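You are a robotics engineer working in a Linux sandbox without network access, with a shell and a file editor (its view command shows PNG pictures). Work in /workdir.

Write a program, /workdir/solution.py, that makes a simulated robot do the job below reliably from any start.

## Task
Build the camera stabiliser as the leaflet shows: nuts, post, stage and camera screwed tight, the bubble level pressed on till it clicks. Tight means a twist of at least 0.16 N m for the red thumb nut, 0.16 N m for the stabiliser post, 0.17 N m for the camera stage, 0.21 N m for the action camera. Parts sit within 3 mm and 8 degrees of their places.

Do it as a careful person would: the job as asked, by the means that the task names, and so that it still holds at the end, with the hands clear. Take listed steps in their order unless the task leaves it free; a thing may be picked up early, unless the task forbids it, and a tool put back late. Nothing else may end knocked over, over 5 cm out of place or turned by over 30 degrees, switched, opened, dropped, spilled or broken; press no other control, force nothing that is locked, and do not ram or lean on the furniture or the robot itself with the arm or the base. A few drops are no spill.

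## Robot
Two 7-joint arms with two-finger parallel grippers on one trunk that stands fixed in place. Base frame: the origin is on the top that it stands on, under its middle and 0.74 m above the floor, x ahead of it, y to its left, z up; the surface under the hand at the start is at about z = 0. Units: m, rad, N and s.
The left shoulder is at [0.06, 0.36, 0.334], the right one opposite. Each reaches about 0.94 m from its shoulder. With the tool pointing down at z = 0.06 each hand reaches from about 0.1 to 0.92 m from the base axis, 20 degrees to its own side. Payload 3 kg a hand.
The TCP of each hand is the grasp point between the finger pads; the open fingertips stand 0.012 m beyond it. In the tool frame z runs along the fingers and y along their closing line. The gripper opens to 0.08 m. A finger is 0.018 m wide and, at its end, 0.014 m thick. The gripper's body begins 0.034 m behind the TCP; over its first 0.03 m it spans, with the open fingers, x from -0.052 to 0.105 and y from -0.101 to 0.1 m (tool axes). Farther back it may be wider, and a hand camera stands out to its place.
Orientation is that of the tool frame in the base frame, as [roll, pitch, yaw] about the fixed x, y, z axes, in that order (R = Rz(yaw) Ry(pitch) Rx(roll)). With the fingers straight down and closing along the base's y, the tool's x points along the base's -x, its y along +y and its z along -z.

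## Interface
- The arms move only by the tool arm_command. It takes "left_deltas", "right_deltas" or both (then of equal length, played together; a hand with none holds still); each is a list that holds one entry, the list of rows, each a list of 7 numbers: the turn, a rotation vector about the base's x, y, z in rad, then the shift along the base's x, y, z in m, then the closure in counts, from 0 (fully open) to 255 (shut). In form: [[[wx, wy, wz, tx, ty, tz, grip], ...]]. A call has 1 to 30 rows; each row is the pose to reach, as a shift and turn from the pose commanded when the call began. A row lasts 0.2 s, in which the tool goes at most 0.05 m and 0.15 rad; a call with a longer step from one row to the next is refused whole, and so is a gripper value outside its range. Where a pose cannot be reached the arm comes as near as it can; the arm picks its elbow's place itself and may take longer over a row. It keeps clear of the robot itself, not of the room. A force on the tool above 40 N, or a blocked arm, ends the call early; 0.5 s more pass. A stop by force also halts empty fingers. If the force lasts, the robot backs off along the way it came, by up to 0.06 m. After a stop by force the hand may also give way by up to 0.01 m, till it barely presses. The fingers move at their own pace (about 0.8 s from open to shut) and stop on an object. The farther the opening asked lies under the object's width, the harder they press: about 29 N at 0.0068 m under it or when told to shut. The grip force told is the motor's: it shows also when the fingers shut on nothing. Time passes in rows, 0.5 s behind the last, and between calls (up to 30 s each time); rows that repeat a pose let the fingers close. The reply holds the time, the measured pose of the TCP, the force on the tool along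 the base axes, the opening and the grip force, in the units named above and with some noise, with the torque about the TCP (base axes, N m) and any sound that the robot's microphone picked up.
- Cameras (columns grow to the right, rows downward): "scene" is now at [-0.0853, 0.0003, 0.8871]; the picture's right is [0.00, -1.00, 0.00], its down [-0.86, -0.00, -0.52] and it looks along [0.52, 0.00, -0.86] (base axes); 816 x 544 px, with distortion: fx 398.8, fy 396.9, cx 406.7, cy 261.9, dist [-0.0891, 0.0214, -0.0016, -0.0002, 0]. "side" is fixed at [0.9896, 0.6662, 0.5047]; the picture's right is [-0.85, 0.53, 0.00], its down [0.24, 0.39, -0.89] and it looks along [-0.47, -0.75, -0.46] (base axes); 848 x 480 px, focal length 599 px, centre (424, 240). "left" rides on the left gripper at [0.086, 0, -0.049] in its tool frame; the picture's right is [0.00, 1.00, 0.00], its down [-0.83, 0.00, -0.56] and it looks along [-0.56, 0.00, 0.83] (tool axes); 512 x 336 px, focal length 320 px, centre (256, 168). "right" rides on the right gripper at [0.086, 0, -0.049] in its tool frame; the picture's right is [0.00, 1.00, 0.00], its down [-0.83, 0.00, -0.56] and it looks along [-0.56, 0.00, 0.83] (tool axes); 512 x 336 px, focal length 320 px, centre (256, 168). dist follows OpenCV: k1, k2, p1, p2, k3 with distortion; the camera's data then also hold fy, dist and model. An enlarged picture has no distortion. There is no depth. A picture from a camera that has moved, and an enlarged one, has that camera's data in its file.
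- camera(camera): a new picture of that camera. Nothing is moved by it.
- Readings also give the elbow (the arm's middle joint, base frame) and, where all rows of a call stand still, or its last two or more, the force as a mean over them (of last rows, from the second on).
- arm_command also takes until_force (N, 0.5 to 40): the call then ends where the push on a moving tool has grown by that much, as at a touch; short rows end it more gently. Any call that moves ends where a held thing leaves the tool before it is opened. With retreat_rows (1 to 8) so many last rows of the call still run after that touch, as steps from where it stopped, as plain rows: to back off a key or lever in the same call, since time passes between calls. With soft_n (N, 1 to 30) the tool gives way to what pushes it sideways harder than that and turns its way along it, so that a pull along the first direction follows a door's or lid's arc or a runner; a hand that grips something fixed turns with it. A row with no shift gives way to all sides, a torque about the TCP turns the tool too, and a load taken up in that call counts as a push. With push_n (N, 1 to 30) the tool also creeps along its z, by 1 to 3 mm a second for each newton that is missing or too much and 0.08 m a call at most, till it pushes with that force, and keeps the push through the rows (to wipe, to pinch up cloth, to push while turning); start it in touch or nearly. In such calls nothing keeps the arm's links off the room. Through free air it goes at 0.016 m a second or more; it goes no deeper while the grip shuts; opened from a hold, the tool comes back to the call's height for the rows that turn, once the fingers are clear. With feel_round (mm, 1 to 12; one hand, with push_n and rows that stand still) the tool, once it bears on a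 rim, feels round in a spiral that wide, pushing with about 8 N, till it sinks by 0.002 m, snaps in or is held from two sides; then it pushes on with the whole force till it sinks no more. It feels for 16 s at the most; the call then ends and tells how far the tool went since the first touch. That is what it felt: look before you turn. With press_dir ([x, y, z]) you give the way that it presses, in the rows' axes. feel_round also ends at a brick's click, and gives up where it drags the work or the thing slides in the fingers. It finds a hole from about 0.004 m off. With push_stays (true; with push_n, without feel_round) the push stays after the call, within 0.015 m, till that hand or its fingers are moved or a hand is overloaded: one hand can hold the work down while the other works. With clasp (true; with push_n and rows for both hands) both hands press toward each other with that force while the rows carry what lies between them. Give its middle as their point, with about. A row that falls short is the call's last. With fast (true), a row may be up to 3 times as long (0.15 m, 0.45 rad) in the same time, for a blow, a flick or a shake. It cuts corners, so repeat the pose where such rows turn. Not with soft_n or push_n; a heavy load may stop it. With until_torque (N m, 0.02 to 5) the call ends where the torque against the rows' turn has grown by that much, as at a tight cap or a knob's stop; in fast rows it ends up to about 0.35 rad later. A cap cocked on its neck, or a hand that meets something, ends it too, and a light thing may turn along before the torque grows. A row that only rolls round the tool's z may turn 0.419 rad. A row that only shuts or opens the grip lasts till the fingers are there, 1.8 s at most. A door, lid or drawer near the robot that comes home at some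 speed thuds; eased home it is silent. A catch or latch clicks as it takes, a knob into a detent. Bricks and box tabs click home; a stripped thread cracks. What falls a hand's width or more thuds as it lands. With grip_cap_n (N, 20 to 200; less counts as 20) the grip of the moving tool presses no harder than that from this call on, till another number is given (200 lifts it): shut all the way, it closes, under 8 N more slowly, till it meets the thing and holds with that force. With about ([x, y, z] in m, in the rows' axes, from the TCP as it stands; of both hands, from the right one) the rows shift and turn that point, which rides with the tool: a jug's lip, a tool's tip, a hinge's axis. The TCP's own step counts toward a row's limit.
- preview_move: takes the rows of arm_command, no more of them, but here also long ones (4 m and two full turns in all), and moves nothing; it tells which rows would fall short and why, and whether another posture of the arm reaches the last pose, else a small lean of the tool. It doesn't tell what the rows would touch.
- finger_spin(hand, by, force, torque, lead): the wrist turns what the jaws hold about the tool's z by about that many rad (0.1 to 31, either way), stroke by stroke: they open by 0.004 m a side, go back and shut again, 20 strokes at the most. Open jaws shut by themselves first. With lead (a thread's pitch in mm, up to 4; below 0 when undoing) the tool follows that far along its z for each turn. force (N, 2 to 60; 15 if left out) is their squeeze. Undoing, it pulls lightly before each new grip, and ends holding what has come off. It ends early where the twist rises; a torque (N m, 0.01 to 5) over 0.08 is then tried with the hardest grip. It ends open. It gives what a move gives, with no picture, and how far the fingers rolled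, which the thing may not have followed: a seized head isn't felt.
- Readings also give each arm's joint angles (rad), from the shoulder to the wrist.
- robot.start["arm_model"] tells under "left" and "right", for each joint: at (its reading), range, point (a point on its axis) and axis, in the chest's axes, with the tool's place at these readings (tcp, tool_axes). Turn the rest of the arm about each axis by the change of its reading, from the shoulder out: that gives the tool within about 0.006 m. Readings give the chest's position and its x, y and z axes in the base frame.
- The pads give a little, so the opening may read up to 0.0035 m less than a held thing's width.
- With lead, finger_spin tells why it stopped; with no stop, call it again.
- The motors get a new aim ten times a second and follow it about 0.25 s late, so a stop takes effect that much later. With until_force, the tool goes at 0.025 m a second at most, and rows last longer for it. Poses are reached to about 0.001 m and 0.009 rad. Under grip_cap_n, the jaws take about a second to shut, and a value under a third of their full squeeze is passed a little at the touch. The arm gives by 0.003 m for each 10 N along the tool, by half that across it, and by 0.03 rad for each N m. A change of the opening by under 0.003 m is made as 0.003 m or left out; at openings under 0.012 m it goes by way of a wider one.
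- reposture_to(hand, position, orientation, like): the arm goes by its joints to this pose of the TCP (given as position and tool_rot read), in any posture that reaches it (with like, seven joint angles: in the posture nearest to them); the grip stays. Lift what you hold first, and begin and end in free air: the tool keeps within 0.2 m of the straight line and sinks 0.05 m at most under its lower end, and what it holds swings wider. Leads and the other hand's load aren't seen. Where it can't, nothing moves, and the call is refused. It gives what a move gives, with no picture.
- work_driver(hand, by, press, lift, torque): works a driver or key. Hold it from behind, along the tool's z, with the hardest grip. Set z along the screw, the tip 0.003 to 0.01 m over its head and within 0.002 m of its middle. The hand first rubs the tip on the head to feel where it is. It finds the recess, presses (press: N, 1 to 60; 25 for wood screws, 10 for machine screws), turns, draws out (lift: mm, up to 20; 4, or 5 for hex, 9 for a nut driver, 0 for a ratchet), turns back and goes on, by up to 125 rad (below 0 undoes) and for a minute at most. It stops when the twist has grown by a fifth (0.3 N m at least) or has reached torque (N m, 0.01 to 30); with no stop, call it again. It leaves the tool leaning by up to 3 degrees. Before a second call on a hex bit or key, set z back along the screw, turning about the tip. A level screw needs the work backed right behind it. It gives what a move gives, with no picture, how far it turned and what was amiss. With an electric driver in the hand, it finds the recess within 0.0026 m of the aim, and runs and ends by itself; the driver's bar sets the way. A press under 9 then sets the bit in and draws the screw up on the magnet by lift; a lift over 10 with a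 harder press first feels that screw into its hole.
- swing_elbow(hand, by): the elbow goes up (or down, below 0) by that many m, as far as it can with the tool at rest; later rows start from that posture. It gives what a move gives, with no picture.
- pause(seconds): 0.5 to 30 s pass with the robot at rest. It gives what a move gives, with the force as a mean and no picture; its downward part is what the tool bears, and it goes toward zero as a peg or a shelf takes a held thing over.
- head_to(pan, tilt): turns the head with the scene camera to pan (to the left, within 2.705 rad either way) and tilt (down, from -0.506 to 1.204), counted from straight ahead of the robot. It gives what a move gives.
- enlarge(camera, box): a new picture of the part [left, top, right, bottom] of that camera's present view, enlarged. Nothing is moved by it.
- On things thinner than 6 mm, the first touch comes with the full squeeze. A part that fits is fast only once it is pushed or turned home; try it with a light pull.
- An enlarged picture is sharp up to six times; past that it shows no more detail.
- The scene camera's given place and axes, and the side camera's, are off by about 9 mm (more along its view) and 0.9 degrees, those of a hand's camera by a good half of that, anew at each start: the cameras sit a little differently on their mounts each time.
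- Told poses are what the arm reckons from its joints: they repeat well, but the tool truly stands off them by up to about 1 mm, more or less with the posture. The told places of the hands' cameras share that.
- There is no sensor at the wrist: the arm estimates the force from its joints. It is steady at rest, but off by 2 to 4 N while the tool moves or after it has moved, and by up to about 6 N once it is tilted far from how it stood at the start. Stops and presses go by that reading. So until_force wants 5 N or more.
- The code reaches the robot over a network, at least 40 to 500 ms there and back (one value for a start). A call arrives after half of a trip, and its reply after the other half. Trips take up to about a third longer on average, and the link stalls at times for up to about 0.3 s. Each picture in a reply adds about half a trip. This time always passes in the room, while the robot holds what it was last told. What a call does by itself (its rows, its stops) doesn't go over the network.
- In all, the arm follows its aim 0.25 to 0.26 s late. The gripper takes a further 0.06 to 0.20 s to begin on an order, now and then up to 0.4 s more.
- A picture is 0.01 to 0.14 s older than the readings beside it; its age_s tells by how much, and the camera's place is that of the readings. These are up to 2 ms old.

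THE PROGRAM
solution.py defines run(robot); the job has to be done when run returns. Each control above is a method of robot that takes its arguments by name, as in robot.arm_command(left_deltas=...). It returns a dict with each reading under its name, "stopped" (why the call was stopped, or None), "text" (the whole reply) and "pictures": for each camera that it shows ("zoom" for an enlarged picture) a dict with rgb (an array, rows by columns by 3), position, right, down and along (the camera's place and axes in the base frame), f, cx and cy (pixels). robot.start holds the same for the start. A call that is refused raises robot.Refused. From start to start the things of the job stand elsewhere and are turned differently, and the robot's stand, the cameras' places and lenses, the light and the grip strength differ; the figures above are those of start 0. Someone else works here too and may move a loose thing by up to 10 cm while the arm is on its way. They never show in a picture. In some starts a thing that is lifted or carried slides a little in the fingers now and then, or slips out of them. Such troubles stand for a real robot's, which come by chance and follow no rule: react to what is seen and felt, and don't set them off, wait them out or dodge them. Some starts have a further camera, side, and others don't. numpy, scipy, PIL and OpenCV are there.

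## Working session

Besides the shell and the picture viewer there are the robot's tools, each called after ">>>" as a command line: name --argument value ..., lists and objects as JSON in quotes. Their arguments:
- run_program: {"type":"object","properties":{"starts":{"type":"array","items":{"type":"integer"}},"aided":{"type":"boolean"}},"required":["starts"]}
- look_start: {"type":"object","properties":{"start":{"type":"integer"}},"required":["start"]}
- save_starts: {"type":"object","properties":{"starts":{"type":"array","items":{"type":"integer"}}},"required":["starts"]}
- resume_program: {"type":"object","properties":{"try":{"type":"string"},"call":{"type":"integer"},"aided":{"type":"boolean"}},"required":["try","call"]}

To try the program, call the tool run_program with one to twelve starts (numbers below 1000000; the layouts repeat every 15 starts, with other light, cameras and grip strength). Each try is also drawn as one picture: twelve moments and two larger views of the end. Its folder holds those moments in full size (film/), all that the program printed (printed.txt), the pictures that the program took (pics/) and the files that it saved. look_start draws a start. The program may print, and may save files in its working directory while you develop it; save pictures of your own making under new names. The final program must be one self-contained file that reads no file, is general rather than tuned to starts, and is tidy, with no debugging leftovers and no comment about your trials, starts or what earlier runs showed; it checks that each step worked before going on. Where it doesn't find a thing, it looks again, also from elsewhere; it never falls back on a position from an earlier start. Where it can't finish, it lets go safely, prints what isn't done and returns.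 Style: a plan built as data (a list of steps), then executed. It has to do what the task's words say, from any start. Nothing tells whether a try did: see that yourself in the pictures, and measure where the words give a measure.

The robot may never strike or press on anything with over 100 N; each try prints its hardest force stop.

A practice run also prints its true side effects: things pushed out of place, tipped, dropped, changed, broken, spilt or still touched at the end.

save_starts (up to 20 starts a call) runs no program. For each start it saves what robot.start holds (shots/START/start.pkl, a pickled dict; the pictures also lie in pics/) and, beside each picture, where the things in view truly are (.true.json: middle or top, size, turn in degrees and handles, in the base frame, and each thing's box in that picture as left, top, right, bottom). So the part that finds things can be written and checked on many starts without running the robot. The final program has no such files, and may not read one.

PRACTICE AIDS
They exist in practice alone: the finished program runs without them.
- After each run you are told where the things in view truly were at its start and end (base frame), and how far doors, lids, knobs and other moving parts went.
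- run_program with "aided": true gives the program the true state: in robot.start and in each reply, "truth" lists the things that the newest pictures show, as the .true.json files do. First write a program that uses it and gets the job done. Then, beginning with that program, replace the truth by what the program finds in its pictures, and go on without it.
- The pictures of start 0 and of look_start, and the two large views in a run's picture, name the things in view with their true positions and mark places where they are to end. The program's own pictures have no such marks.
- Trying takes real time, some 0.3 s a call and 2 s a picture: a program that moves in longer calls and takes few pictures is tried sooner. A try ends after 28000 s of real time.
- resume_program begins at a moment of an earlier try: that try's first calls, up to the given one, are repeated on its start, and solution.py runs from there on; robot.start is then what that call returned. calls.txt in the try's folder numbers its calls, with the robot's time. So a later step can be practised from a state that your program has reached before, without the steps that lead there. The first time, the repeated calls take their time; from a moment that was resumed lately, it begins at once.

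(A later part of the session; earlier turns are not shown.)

```bash
cd /workdir; python tmp/th2.py 'runs/025_*/log.txt' 4 | cut -c1-220
```

```text
nut start57 228 err[-0.8 -1.3 8.5] touch-3.7(2.7) push-3.7(9.5) -3.6(-2.7) -3.6(6.3) -3.9(8.4) FALSE > line_up right
nut start57 238 err[-0.9 -1.5 8.7] touch-4.3(2.3) push-3.8(9.4) -3.9(-2.7) -3.8(7.6) -3.9(4.8) FALSE feel-4.1(0.3) touch-4.0(0.7) push-3.7(6.5) -4.1(-5.8) -3.7(3.5) TRUE > turn_tight right
nut start57 352 err[0. -0.4 0.3] touch4.3(2.7) > turn_tight right
nut start58 176 err[1. 0.3 0.6] touch-0.2(-0.4) push4.9(8.4) 4.9(5.6) TRUE > turn_tight right
nut start58 255 err[0.8 0.2 0.2] touch-0.3(0.8) push4.8(6.6) 4.8(6.5) TRUE > turn_tight right
nut start59 213 err[1.7 -0.1 0.7] touch4.6(2.7) > turn_tight right
nut start59 303 err[1.4 -1. 0.6] touch4.7(4.1) > turn_tight right
nut start60 220 err[2.2 0.2 -0.1] touch4.5(2.0) > turn_tight right
nut start60 360 err[2.1 -0.2 0.4] touch4.5(2.4) > turn_tight right
nut start61 229 err[1. -0.3 0.7] touch4.9(0.7) > turn_tight right
nut start61 309 err[1.5 -0.4 0.4] touch4.9(-1.0) > turn_tight right
nut start62 194 err[1.6 0.7 0.8] touch-1.0(-0.1) push4.3(9.1) 4.3(6.4) TRUE > turn_tight right
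nut start62 330 err[1.5 -0.3 -0.2] touch4.7(0.8) > turn_tight right
nut start63 211 err[0.7 0.1 0.7] touch4.4(1.1) > turn_tight right
nut start63 307 err[0.9 0.2 1.1] touch4.2(0.4) > turn_tight right
nut start64 205 err[0.9 0.4 -0.6] touch5.4(-0.2) > turn_tight right
nut start64 298 err[0.8 -1.2 -0.3] touch5.4(0.3) > turn_tight right
nut start65 174 err[0. 1.2 0.6] touch4.7(1.7) > turn_tight right
nut start65 252 err[1.3 0.6 0.5] touch4.8(1.2) > turn_tight right
nut start66 181 err[1.4 0.9 0.1] touch4.5(0.6) > turn_tight right
nut start66 262 err[1.3 -0.1 -0.1] touch4.7(0.5) > turn_tight right
nut start67 176 err[1. 0.5 0.2] touch4.9(2.6) > turn_tight right
nut start67 269 err[1.3 0.1 -0.5] touch5.0(3.3) > turn_tight right
nut start68 256 err[3.1 0.6 0.7] touch-0.2(0.6) push-0.3(4.4) -2.3(-1.0) -0.2(3.2) -0.2(1.9) FALSE > line_up right
nut start68 269 err[2.9 0.9 0.9] touch-0.1(-1.7) push5.3(9.9) 5.2(7.2) TRUE > turn_tight right
nut start68 352 err[2.5 -0.1 0.4] touch-0.8(1.9) push-0.9(6.7) -2.7(-2.5) -0.8(6.2) -0.9(4.1) FALSE > line_up right
nut start68 362 err[3.1 -0.1 0.2] touch-0.4(-0.5) push5.2(9.0) 5.2(6.3) TRUE > turn_tight right
post start57 425 err[-0.6 -0.2 0.6] touch17.8(-2.8) > turn_tight left
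post start58 337 err[-1.1 -0.5 -0.5] touch18.5(3.2) > turn_tight left
post start59 406 err[2.2 -0. -3.3] touch15.1(-0.8) > turn_tight left
post start60 455 err[0.1 0.2 -0.1] touch18.3(1.4) > turn_tight left
post start61 390 err[-0.8 0.7 -0.3] touch18.2(4.0) > turn_tight left
post start62 411 err[-1.4 -0.7 0.3] touch18.5(1.3) > turn_tight left
post start63 404 err[-0.9 -0.5 0.1] touch18.3(0.3) > turn_tight left
post start64 397 err[0.2 0.3 -0.4] touch18.7(1.8) > turn_tight left
post start65 347 err[-0. -0.4 -0.1] touch18.6(2.0) > turn_tight left
post start66 361 err[-0.5 -0.3 -0.2] touch17.9(0.4) > turn_tight left
post start67 348 err[-0.2 -0.6 0.4] touch17.9(0.3) > turn_tight left
post start68 463 err[-1. -0.2 -0.2] touch18.5(2.5) > turn_tight left
stage start57 615 err[-0.3 -0.3 0.6] touch17.3(1.8) > turn_tight left
stage start58 541 err[-0.3 0.1 0.] touch17.7(0.8) > turn_tight left
stage start60 595 err[-0.4 -0.1 0.2] touch17.6(1.1) > turn_tight left
stage start61 522 err[0.3 -0. 0.9] touch17.4(3.1) > turn_tight left
stage start62 548 err[-2.2 -0.8 1.2] touch16.9(-0.1) > turn_tight left
stage start63 592 err[-0.8 -0.1 0.7] touch17.1(-0.1) > turn_tight left
stage start64 565 err[-0.7 -0.3 1.] touch17.0(0.6) > turn_tight left
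stage start65 506 err[0.2 -0. -0.5] touch18.3(1.9) > turn_tight left
stage start66 496 err[0. 0.8 -0.4] touch18.0(2.3) > turn_tight left
stage start67 514 err[-0.1 0.4 0.1] touch18.0(-0.1) > turn_tight left
stage start68 595 err[-0.3 -0.3 0.1] touch18.4(3.8) > turn_tight left
camera start57 682 err[-0.7 -0.1 -1.2] touch14.2(0.4) push14.4(8.3) 14.3(-7.7) 14.3(4.3) TRUE > turn_tight left
camera start58 635 err[-0.5 -0.4 -0.8] touch14.6(3.4) push14.9(4.9) 14.7(-10.6) 14.8(2.0) TRUE > turn_tight left
camera start60 658 err[0.5 0. -0.6] touch14.6(1.7) push14.9(7.6) 14.8(-5.8) 14.8(5.2) TRUE > turn_tight left
camera start61 685 err[0.5 1.3 -1.1] touch14.4(1.7) push14.6(6.8) 14.5(-9.2) 14.6(3.4) TRUE > turn_tight left
camera start62 611 err[-0.5 -0.5 -0.3] touch14.8(1.2) push15.0(6.0) 15.0(-7.0) 15.0(3.7) TRUE > turn_tight left
camera start63 655 err[0.6 0.3 -1.] touch14.9(5.5) push15.1(5.8) 15.1(2.9) TRUE > turn_tight left
camera start64 629 err[-0.8 1.3 -0.3] touch14.6(1.7) push14.8(6.3) 14.7(-7.5) 14.8(2.4) TRUE > turn_tight left
camera start65 600 err[0.3 -0.5 -1.4] touch14.8(1.6) push15.4(5.9) 15.4(5.3) TRUE > turn_tight left
camera start66 655 err[0.1 -0.1 -0.1] touch14.3(1.4) push14.5(6.0) 14.2(-13.6) 14.3(0.2) TRUE > turn_tight right
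camera start67 576 err[0. 0.1 -1.6] touch15.3(0.5) > turn_tight left
camera start68 715 err[0.2 0.6 -0.7] touch14.8(2.7) push15.0(6.5) 14.9(-7.6) 15.0(3.7) TRUE > turn_tight left
```

```bash
cd /workdir; wc -l src/*.py; sed -n 1,450p src/f_job.py
```

```text
   218 src/a_geometry.py
   168 src/b_parts.py
   403 src/c_vision.py
   309 src/d_arm.py
   108 src/e_grasps.py
   858 src/f_job.py
  2064 total
# ---------------------------------------------------------------------------- the job

THREAD_PITCH = 1.25 * MM
HOVER = 0.045
TOUCH, PULL, PRESS = 8, 3.2, 30  # N
BEARS = 0.09                    # N m that a freely running thread seldom takes
NUDGE, LAST_BIT = 0.05, 1.3     # rad: a trial twist, and the end of a thread, where it may begin to bear


def around(point, radius):
    return point + radius * np.vstack([np.eye(3), -np.eye(3)])


class Eyes:
    """Finds things and keeps the model of the bench up to date."""

    def __init__(self, robot, bench, arms):
        self.robot, self.bench, self.arms = robot, bench, arms
        self.head, self.head_pose = Camera(robot, "scene", bench), None
        self.dismissed = []

    def from_head(self, centre, width):
        return self.head.snap(self.head_pose, centre + np.outer((-0.5, 0.5), Y * width))

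    def halves(self):
        return [self.from_head(self.bench.mat.pose.p * (0.93, 1, 0) + Y * y, 0.74) for y in (-0.21, 0.21)]

    def first_survey(self):
        """Finds the mat, the foot and the leaflet, and tunes the head camera on the mat's edges."""
        bench = self.bench
        for arm in self.arms:
            arm.park()
        self.robot.head_to(pan=0, tilt=1.0)
        self.head_pose = camera_pose(self.robot.camera(camera="scene")["pictures"]["scene"])
        wide = self.from_head(X * 0.42, 1.3)
        wide.mat_colour = self.head.mat_colour = wide.colour_at(grid((0.4, 0.6, 0.02), (-0.2, 0.2, 0.02), 0))
        ahead = grid((0.3, 0.7, 0.01), (-0.55, 0.55, 0.01), 0)
        bench.mat = bench.candidates(wide, MAT, wide.middle_of("mat", ahead), [])[0]
        halves = self.halves()
        sheet = Thing(Kind("sheet", MAT.solids[:1]), bench.mat.pose)
        self.head.mount = fit([sheet], [v.only("mat") for v in halves], (40, 25, 15, 8, 4, 3),
                              (30, 30, 0, 0, 0, 5), mount=True)
        bench.mat.pose = sheet.pose
        for view in (wide, *halves):
            view.pose = view.told @ self.head.mount
        between_arms = grid((0.1, 0.3, 0.005), (-0.27, 0.27, 0.005), 0.14)
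        bench.fixtures = bench.candidates(wide, LEAFLET, wide.middle_of("paper", between_arms), [])[:1]
        self.find_foot(wide, halves)
        for thing in bench.recognise(halves, {PEG: 1, **{k: k.count for k in PARTS}}, bench.in_area, bench.things):
            (bench.fixtures if thing.kind is PEG else bench.loose).append(thing)

    def find_foot(self, wide, halves):
        bench = self.bench
        found = bench.recognise([wide], {FOOT: 1}, bench.in_area, [bench.mat, *bench.fixtures])
        if not found:
            raise Failed("the foot is not to be seen")
        fit(found, halves, (3, 2, 2), (10, 10, 0, 0, 0, 2))
        pose = upright(found[0].pose.p, np.pi / 2 + wrapped(found[0].pose.yaw - np.pi / 2, np.pi))
        bench.built = bench.built or [Thing(FOOT, pose)]
        bench.move_work(pose)

    def lacking(self):
        there = [t.kind for t in (*self.bench.built, *self.bench.loose)]
        return {kind: kind.count - there.count(kind) for kind in PARTS if kind.count > there.count(kind)}

    def unsearched(self, points):
        return self.bench.in_area(points) & np.all([norm((points - p)[..., :2]) > 0.015 for p in self.dismissed], 0)

    def forget(self, thing):
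        """Strikes a part off the list; if it was doubtful, its place is passed over from now on."""
        self.bench.loose.remove(thing)
        if thing.score < CLEAR:
            self.dismissed.append(thing.centre)

    def survey(self):
        """Looks the whole bench over again with the head camera."""
        bench = self.bench
        for arm in self.arms:
            arm.park()
        halves = self.halves()
        if self.seek_work(halves, (0,))[0] < CLEAR:
            self.find_foot(self.from_head(bench.mat.pose.p, 1.1), halves)
        bench.loose = [t for t in bench.loose if likeness([t], halves, bench.apart_from(t)) > CLEAR]
        bench.loose += bench.recognise(halves, self.lacking(), self.unsearched, bench.things)

    def search(self, kind):
        """Sweeps the bench with the hand cameras till a part of this kind turns up."""
        bench = self.bench
        for y, x in product(np.linspace(-0.42, 0.42, 7), (-0.13, 0.11)):
            place = bench.mat.pose((y, x, MAT_HEIGHT))
            arm = self.take(self.nearest_arms(place)[0])
            try:
                view = self.look(arm, around(place, 0.16), 0.32)
            except OutOfReach:
                continue
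            found = bench.recognise([view], self.lacking(), self.unsearched, bench.things)
            bench.loose += [thing for thing in found if thing.score > (PLAUSIBLE + CLEAR) / 2]
            if any(t.kind is kind for t in bench.loose):
                return

    def nearest_arms(self, point):
        return sorted(self.arms, key=lambda arm: norm(arm.shoulder - point))

    def take(self, arm):
        """Clears the field for one arm."""
        arm.other.park()
        return arm

    def look(self, arm, points, distance, thing=None, unlike=None, lean=0, margin=WIDE):
        """Brings the hand camera to where it sees the points, or a thing among them, and takes a view."""
        centre = (points.min(0) + points.max(0)) / 2
        sights = thing.hull[::7] if thing else centre + (points - centre) * 0.1 + Z * 0.02
        others = self.bench.apart_from(thing, self.bench.mat)
        options = []
        for yaw, farther, tip in product(np.arange(0, 360, 30) * DEG, (0, 0.05, 0.11, 0.18), {lean, 20, -15}):
            R = turn(Z * yaw) @ turn(-Y * tip * DEG) @ DOWN
            pose = Pose(centre - R @ arm.lens(Z * (distance + farther)), R)
            if Course(arm).is_clear([pose], margin):
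                cost = 6 * farther + 0.02 * abs(tip - lean) + 0.1 * abs(lean_and_roll(arm.pose, pose)[1])
                cost += 0.15 * abs(wrapped(yaw)) + 4 * hidden(sights, pose(arm.lens.p), others).mean()
                ray = np.insert(np.linspace(centre, pose(arm.lens.p), 8), 3, 0.01, axis=1)
                cost += 60 * self.bench.intrusion(np.vstack([hand_at(pose.shifted(-Z * 0.02), FULL_GAP), ray]))
                if unlike:
                    cost += 2 * max(0.0, 0.8 - angle_between(unlike.pose.axis, R @ arm.lens.axis))
                options.append((cost, pose))
        for _, pose in sorted(options, key=lambda o: o[0]):
            course = Course(arm, FULL_GAP).travel(pose, margin)
            if course:
                arm.run(course)
                return arm.snap(points)
        raise OutOfReach("found no place to look from")

    def calibrate(self, arm):
        """Finds how a hand camera sits on its mount, from views all round the foot."""
        bench, views = self.bench, []
        first = not any(a.calibrated for a in self.arms)
        seen_from_head, others = bench.foot.pose, bench.apart_from(bench.mat, bench.foot)
        view = self.look(arm, around(bench.foot.centre, 0.16), 0.27, bench.foot, margin=0.035)
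        foot = bench.candidates(view, FOOT, view.project(bench.foot.centre), others)[0]
        if foot.score < PLAUSIBLE:
            raise Failed("the foot is not where it was")
        views.append(view)
        outward = np.sign(arm.shoulder[1])
        for yaw, tip, distance, along in ((55, 0, 0.2, 0.06), (30, 25, 0.22, -0.07), (0, 0, 0.14, -0.07),
                                          (-10, -12, 0.15, 0.07), (-50, 20, 0.2, 0.07), (-90, 0, 0.24, 0),
                                          (-130, 10, 0.18, -0.06), (-175, 0, 0.16, 0.03)):
            for farther in (0, 0.04, 0.08, 0.13):
                R = turn(Z * yaw * DEG * outward) @ turn(-Y * tip * DEG) @ DOWN
                pose = Pose(foot.centre + Y * along - R @ arm.lens(Z * (distance + farther)), R)
                course = Course(arm, FULL_GAP).travel(pose, 0.035)
                if course and course.is_clear([pose], 0.03):
                    arm.run(course)
                    views.append(arm.snap(np.vstack([foot.hull, around(foot.centre, 0.12)])))
                    fit([foot], views[-1:], (12, 8, 4), (10, 10, 0, 0, 0, 3), others)
                    arm.camera.mount = fit([foot], views, (10, 6, 3, 2), (10, 10, 0, 0, 0, 2), others, mount=True)
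                    break
        arm.camera.mount = fit([foot], views, (2, 1.5, 1, 1), (3, 3, 0, 0, 0, 1), others, mount=True)
        if len(views) < 5 or min(likeness([foot], [v], others) for v in views) < PLAUSIBLE:
            arm.camera.mount = Pose()
            raise Failed("the views of the foot do not agree")
        arm.calibrated = True
        yaw = seen_from_head.yaw + wrapped(foot.pose.yaw - seen_from_head.yaw, np.pi)
        motion = upright(np.r_[foot.pose.p[:2], MAT_HEIGHT], yaw) @ seen_from_head.inverse()
        head_was_off = first and norm(foot.pose.p - seen_from_head.p) < 0.03
        for thing in bench.things if head_was_off else bench.built:
            thing.pose = motion @ thing.pose
        if head_was_off:
            self.head.mount = self.head_pose.inverse() @ motion @ self.head_pose @ self.head.mount

    def examine(self, arm, thing):
        """Measures a loose part from two sides, and brings its neighbours up to date."""
        bench, kind, place = self.bench, thing.kind, thing.centre
        first = self.look(arm, around(place, 0.12), 0.17 + 1.5 * kind.radius, thing)

        def near(points):
            return norm((points - place)[..., :2]) < 0.115

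        stale = [t for t in bench.loose if t is thing or norm((t.centre - place)[:2]) < 0.09 and t.kind is not POST
                 and first.in_sight(t.hull[::7], bench.apart_from(t, bench.mat)).mean() > 0.7]
        found = bench.recognise([first], Counter(t.kind for t in stale), near, bench.apart_from(*stale), stale)
        for old, new in sorted(product(stale, found), key=lambda pair: norm(pair[0].centre - pair[1].centre)):
            if old.kind is new.kind and old in stale and new in found:
                old.pose, old.score = new.pose, new.score
                stale.remove(old)
                found.remove(new)
        if thing in stale:
            self.forget(thing)
            raise Failed(f"the {kind.name} is not where it was seen")
        views = [first, self.look(arm, around(thing.centre, kind.radius + 0.025), 0.13 + 1.5 * kind.radius, thing, first)]
        others = bench.apart_from(thing)
        anchor = thing.pose(kind.solids[0].pose.p)
        guesses = [bench.candidates(view, kind, view.project(anchor), others) for view in views]
        crossing = nearest_to_rays([v.eye for v in views], [g[0].centre for g in guesses])
        guesses = [g.moved(Pose(crossing - g.centre)) for g in (*guesses[0][:3], *guesses[1][:3])] + [copy(thing)]
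        guesses += [Thing(kind, thing.pose.turned(axis * np.pi, anchor)) for axis in thing.pose.R.T]
        for guess in guesses:
            fit([guess], views, (5, 3, 2, 1.5, 1), (4, 4, 4, 8, 8, 8), others)
            guess.score = likeness([guess], views, others)
        best = max(guesses, key=lambda g: g.score)
        if min(likeness([best], [view], others) for view in views) < PLAUSIBLE:
            self.forget(thing)
            raise Failed(f"the two views of the {kind.name} do not agree")
        if kind.reversible and best.pose.axis[2] < 0:
            best.pose = best.pose.turned(best.pose.R[:, 0] * np.pi, best.centre)
        if best.pose.tilt < 3 * DEG:
            best.pose = best.pose.turned(swing(best.pose.axis, Z), best.centre)
        height = bench.height_over_ground(kind, best.pose)
        thing.pose, thing.score = best.pose.shifted(-Z * height * (abs(height) < 2.5 * MM)), best.score

    def seek_work(self, views, yaws, also_hiding=()):
        """The likeness and the foot's pose of the work's best fit, begun from these turns. The handle swings freely."""
        bench, found = self.bench, []
        rigid = [t for t in bench.built if t.kind is not HANDLE]
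        others = [*bench.apart_from(bench.mat, *rigid), *also_hiding]
        for yaw in yaws:
            work = [t.moved(Pose().turned(Z * yaw * DEG, bench.foot.pose.p)) for t in rigid]
            fit(work, views, (8, 5, 3, 2, 1) if found else (4, 3, 2, 1), (4, 4, 0, 0, 0, 2), others)
            score = likeness(work, views, others, enough=60)
            if score > CLEAR:
                return score, work[0].pose
            found.append((score * (0.7 if yaw else 0.85 if found else 1), work[0].pose))
        return max(found, key=lambda f: f[0])

    def follow_work(self, view, also_hiding, twisted=False):
        """Follows the work, which stands loose on the mat and is dragged round by a hard twist."""
        score, pose = self.seek_work([view], (0, 0, *range(-4, -60, -5), 4, 9) if twisted else (0, 0), also_hiding)
        if score < PLAUSIBLE:
            raise Failed("the work is not where it was")
        self.bench.move_work(pose)

    def relate(self, part, pivot):
        """Finds with the head camera how a held part hangs over the work, turned about the upright through a pivot."""
        bench = self.bench
        view = self.from_head((part.centre + bench.foot.centre) / 2, 0.36)
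        score, seen = self.seek_work([view], (0, 0), [part])
        if score < PLAUSIBLE or norm(seen.p - bench.foot.pose.p) > 6 * MM:
            raise Failed("the work is not where it was")
        view.pose = view.pose.shifted(bench.foot.pose.p - seen.p)
        part = copy(part)
        fit([part], [view], (4, 3, 2, 1.5), (0.3, 0.7, 0.3, 0, 0, 2), bench.things, about=pivot)
        return part


def nearest_to_rays(eyes, points):
    across = [np.eye(3) - np.outer(d, d) for d in unit(np.array(points) - eyes)]
    return np.linalg.solve(sum(across) + 1e-3 * np.eye(3), sum(A @ p for A, p in zip(across, points)) + 1e-3 * points[0])


class Job:
    def __init__(self, robot, plan):
        self.robot, self.bench, self.to_do = robot, Bench(), list(plan)
        self.arms = [Arm(robot, side, self.bench) for side in ("right", "left")]
        self.arms[1].other, self.arms[0].other = self.arms
        self.eyes = Eyes(robot, self.bench, self.arms)
        self.missed = []     # the poses of grasps that did not work
        self.pending = None  # the part that is on its pin but not yet known to be home
        self.turned = 0.0    # how far that part has been screwed on

    # ---- places

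    def seat(self, step):
        return self.bench.foot.pose @ Pose(np.array(step.seat) * MM)

    def pin(self, step):
        """The built part that carries a step's pin, and the pin's tip in that part's frame."""
        seat, tips = self.seat(step), []
        for thing in self.bench.built:
            on_axis = norm(seat.local(thing.hull)[:, :2]) < 2 * MM
            if on_axis.any():
                tips.append((np.r_[seat.p[:2], thing.hull[on_axis, 2].max()], thing))
        tip, thing = max(tips, key=lambda t: t[0][2])
        return thing, thing.pose.local(tip)

    @contextmanager
    def foreseen(self, thing):
        """The bench as it will be when a loose part has its turn."""
        bench = self.bench
        now = bench.built, bench.loose
        earlier = [step for step in takewhile(lambda step: step.kind is not thing.kind, self.to_do) if step.seat]
        bench.built = [*bench.built, *(Thing(step.kind, self.seat(step)) for step in earlier)]
        bench.loose = [thing, *(t for t in bench.loose if t is not thing and all(s.kind is not t.kind for s in earlier))]
        try:
            yield
        finally:
            bench.built, bench.loose = now

    # ---- taking and laying down

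    def effort(self, arm, grasp):
        """What speaks against a grasp: its own cost, the wrist's way there, and earlier misses like it."""
        pose = grasp.pose
        misses = sum(norm(p.p - pose.p) < 0.02 and angle_between(p.axis, pose.axis) < 15 * DEG
                     and abs(p.R[:, 1] @ pose.R[:, 1]) > 0.9 for p in self.missed)
        return grasp.cost + 0.08 * abs(lean_and_roll(arm.pose, pose)[1]) + 2 * misses

    def way_to_grasp(self, arm, thing, grasp):
        """The course to just before a grasp, and the one that goes on till the part is lifted."""
        before = Course(arm, grasp.gap).but(load=None).travel(grasp.before)
        lifted = before.straight(grasp.pose, close_to=[thing])
        return before, lifted.straight(grasp.pose.shifted(Z * BACK_OFF), HAIR, [thing]).but(load=grasp.load)

    def mounting_grasp(self, arm, thing, step, tries=24):
        """A grasp with which a part can be brought to its seat, and the course to it, if there is one."""
        for grasp in sorted(grasps(self.bench, thing, True), key=lambda g: self.effort(arm, g))[:tries]:
            course, lifted = self.way_to_grasp(arm, thing, grasp)
            with self.bench.without(thing):
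                if lifted and self.way_to_seat(lifted, step):
                    return grasp, course
        return None

    def restaging_grasp(self, arm, thing, tries=200):
        """The grasp after which a part can be laid down best, the course to it and its cost, if there is one."""
        ranked, ways = [], {}
        for grasp in grasps(self.bench, thing, False):
            load = grasp.load
            alike = tuple(np.r_[grasp.pose.R[2], load.pose.axis, 50 * load.centre, 10 * grasp.gap].round(2))
            if alike not in ways:
                ways[alike] = landings(load, grasp.pose.R, grasp.gap)
            if ways[alike]:
                ranked.append((ways[alike][0][0] + self.effort(arm, grasp), grasp))
        for cost, grasp in sorted(ranked, key=lambda r: r[0])[:tries]:
            course, lifted = self.way_to_grasp(arm, thing, grasp)
            if lifted:
                return grasp, course, cost
        return None

    def work_left(self, arm, thing):
        """What it would cost to get a part that lies so ready for mounting: nothing if it is."""
        with self.foreseen(thing):
            if self.mounting_grasp(arm, thing, next(s for s in self.to_do if s.kind is thing.kind), 6):
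                return 0
            return 1 + (self.restaging_grasp(arm, thing, 10) or [99])[-1]

    def grip(self, arm, thing, grasp, course):
        """Goes to a part, takes a last look at it and closes the fingers on it."""
        arm.run(course)
        others = self.bench.apart_from(thing)
        view, seen = arm.snap(around(thing.centre, thing.kind.radius + 0.012)), copy(thing)
        fit([seen], [view], (3, 2, 1), (1.5, 1.5, 0.2, 0, 0, 0 if thing.kind.round else 2), others)
        if view.in_sight(seen.hull, others).mean() > 0.5 and likeness([seen], [view], others) < PLAUSIBLE:
            raise Failed(f"the {thing.kind.name} has moved")
        goal = seen.pose @ thing.pose.inverse() @ grasp.pose
        arm.go(goal.shifted(-goal.axis * (BACK_OFF - 0.01)))
        self.missed.append(goal)
        if all(arm.go(goal, step, until_force=TOUCH) and (goal.p - arm.pose.p) @ goal.axis > 2.5 * MM
               for step in (0.01, 0.003)):
            raise Failed(f"the fingers met something on their way to the {thing.kind.name}")
        arm.set_gap(0)
        if abs(arm.gap - grasp.width + 1.5 * MM) > 3.5 * MM:
            raise Failed(f"the fingers did not close well on the {thing.kind.name}")
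        self.missed.pop()
        arm.load = seen.moved(arm.pose.inverse())
        arm.load.pose = arm.load.pose.shifted(Y * (grasp.load.pose.p - arm.load.pose.p))

    def lift(self, arm, thing):
        self.bench.loose.remove(thing)
        if thing.kind is POST and thing.pose.tilt < DEG:
            self.bench.fixtures.append(Thing(PIN, thing.pose))
        arm.go(arm.aim.shifted(Z * 0.02), 0.007)
        if arm.go(arm.aim.shifted(Z * (BACK_OFF - 0.02)), 0.02):
            raise Failed(f"the {thing.kind.name} does not come up")

    def measure_load(self, arm, view):
        """Finds how the held part lies in the fingers now, and returns it in the base frame."""
        part = arm.load.moved(view.tool)
        spin = 0 if part.kind.round and part.pose.tilt < 0.2 else 4
        fit([part], [view], (5, 3, 2, 1.5, 1), (2, 2, 2, 4, 4, spin), about=view.tool.p)
        if view.in_sight(part.hull, []).mean() > 0.25:
            if likeness([part], [view]) < PLAUSIBLE * 0.6:
                raise Failed(f"the {part.kind.name} does not lie in the fingers as it should")
            arm.load = part.moved(view.tool.inverse())
        return arm.load.moved(view.tool)

    def let_go(self, arm):
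        """Opens the fingers and backs off."""
        arm.load = None
        arm.set_gap(min(FULL_GAP, arm.gap + 0.012))
        arm.go(arm.aim.shifted(-arm.aim.axis * BACK_OFF), 0.02)

    def placings(self, arm):
        """Ways to put the held part on a free spot: the course there, the tool's pose and how it comes to lie."""
        bench, load, gap = self.bench, arm.load, min(FULL_GAP, arm.gap + 0.012)
        spots = free_spots(bench, load.kind, arm.shoulder)
        for (_, landing), spot in product(landings(load, arm.pose.R, gap)[:10], spots):
            poses, back = [upright(spot, yaw) @ landing for yaw in np.arange(0, 360, 30) * DEG], unit(arm.shoulder - spot)
            for pose in sorted(poses, key=lambda p: abs(lean_and_roll(arm.pose, p)[1]) + 2 * p.axis @ back):
                part, hand = load.moved(pose), Course(arm, gap)
                away = line(pose, pose.shifted(-pose.axis * BACK_OFF), 0.01)
                if not (hand.is_clear([pose, *away], 0.01, [part])
                        and bench.is_clear(np.insert(part.hull + Z * 3 * MM, 3, 0, axis=1), 0.012, [part])):
                    continue
                course = hand.travel(pose.shifted(Z * 0.035))
                if course.straight(pose, close_to=[part]).straight(away[-1], close_to=[part]):
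                    up = max((*load.kind.ready, *load.kind.rests), key=lambda up: part.pose.R[2] @ up)
                    part.pose = part.pose.turned(swing(part.pose.R @ up, Z), part.centre)
                    yield course, pose, part.moved(Pose(-Z * bench.height_over_ground(part.kind, part.pose)))

    def lay_down(self, arm):
        """Puts the held part on the mat, as nearly ready for mounting as can be."""
        options = []
        for course, pose, part in islice(self.placings(arm), 16):
            options.append((self.work_left(arm, part), course, pose, part))
            if not options[-1][0]:
                break
        if not options:
            raise Failed(f"found no place to put the {arm.load.kind.name} down")
        _, course, pose, part = min(options, key=lambda option: option[0])
        arm.run(course)
        arm.go(pose, 0.01, until_force=TOUCH)
        self.bench.loose.append(part)
        self.let_go(arm)

    def restage(self, arm, thing):
        """Moves a part to where it is easier to take, and sets it upright. Tells whether it could."""
        way = self.restaging_grasp(arm, thing)
        if way:
            self.grip(arm, thing, *way[:2])
            self.lift(arm, thing)
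            self.measure_load(arm, arm.snap(arm.load.moved(arm.pose).hull))
            self.lay_down(arm)
        return bool(way)

    def choose(self, kind):
        """The loose part of a kind that is surest to be one, searched for if need be."""
        for find in (self.eyes.survey, lambda: self.eyes.search(kind)):
            if not any(t.kind is kind for t in self.bench.loose):
                find()
        things = [t for t in self.bench.loose if t.kind is kind]
        if not things:
            self.eyes.dismissed = []
            raise Failed(f"no {kind.name} is to be seen")
        return min(things, key=lambda t: (t.score < CLEAR) + norm(t.centre - self.bench.foot.centre))

    def fetch(self, step):
        """Takes a part so that it can be mounted; it is restaged first where it lies badly."""
        thing = self.choose(step.kind)
        for _ in range(5):
            for arm in self.eyes.nearest_arms(thing.centre + Y * step.side * 0.15):
                try:
                    self.eyes.examine(self.eyes.take(arm), thing)
                except OutOfReach:
                    continue
                way = self.mounting_grasp(arm, thing, step)
                if way:
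                    self.grip(arm, thing, *way)
                    self.lift(arm, thing)
                    return arm
                if self.restage(arm, thing):
                    thing = self.bench.loose[-1]
                    break
```

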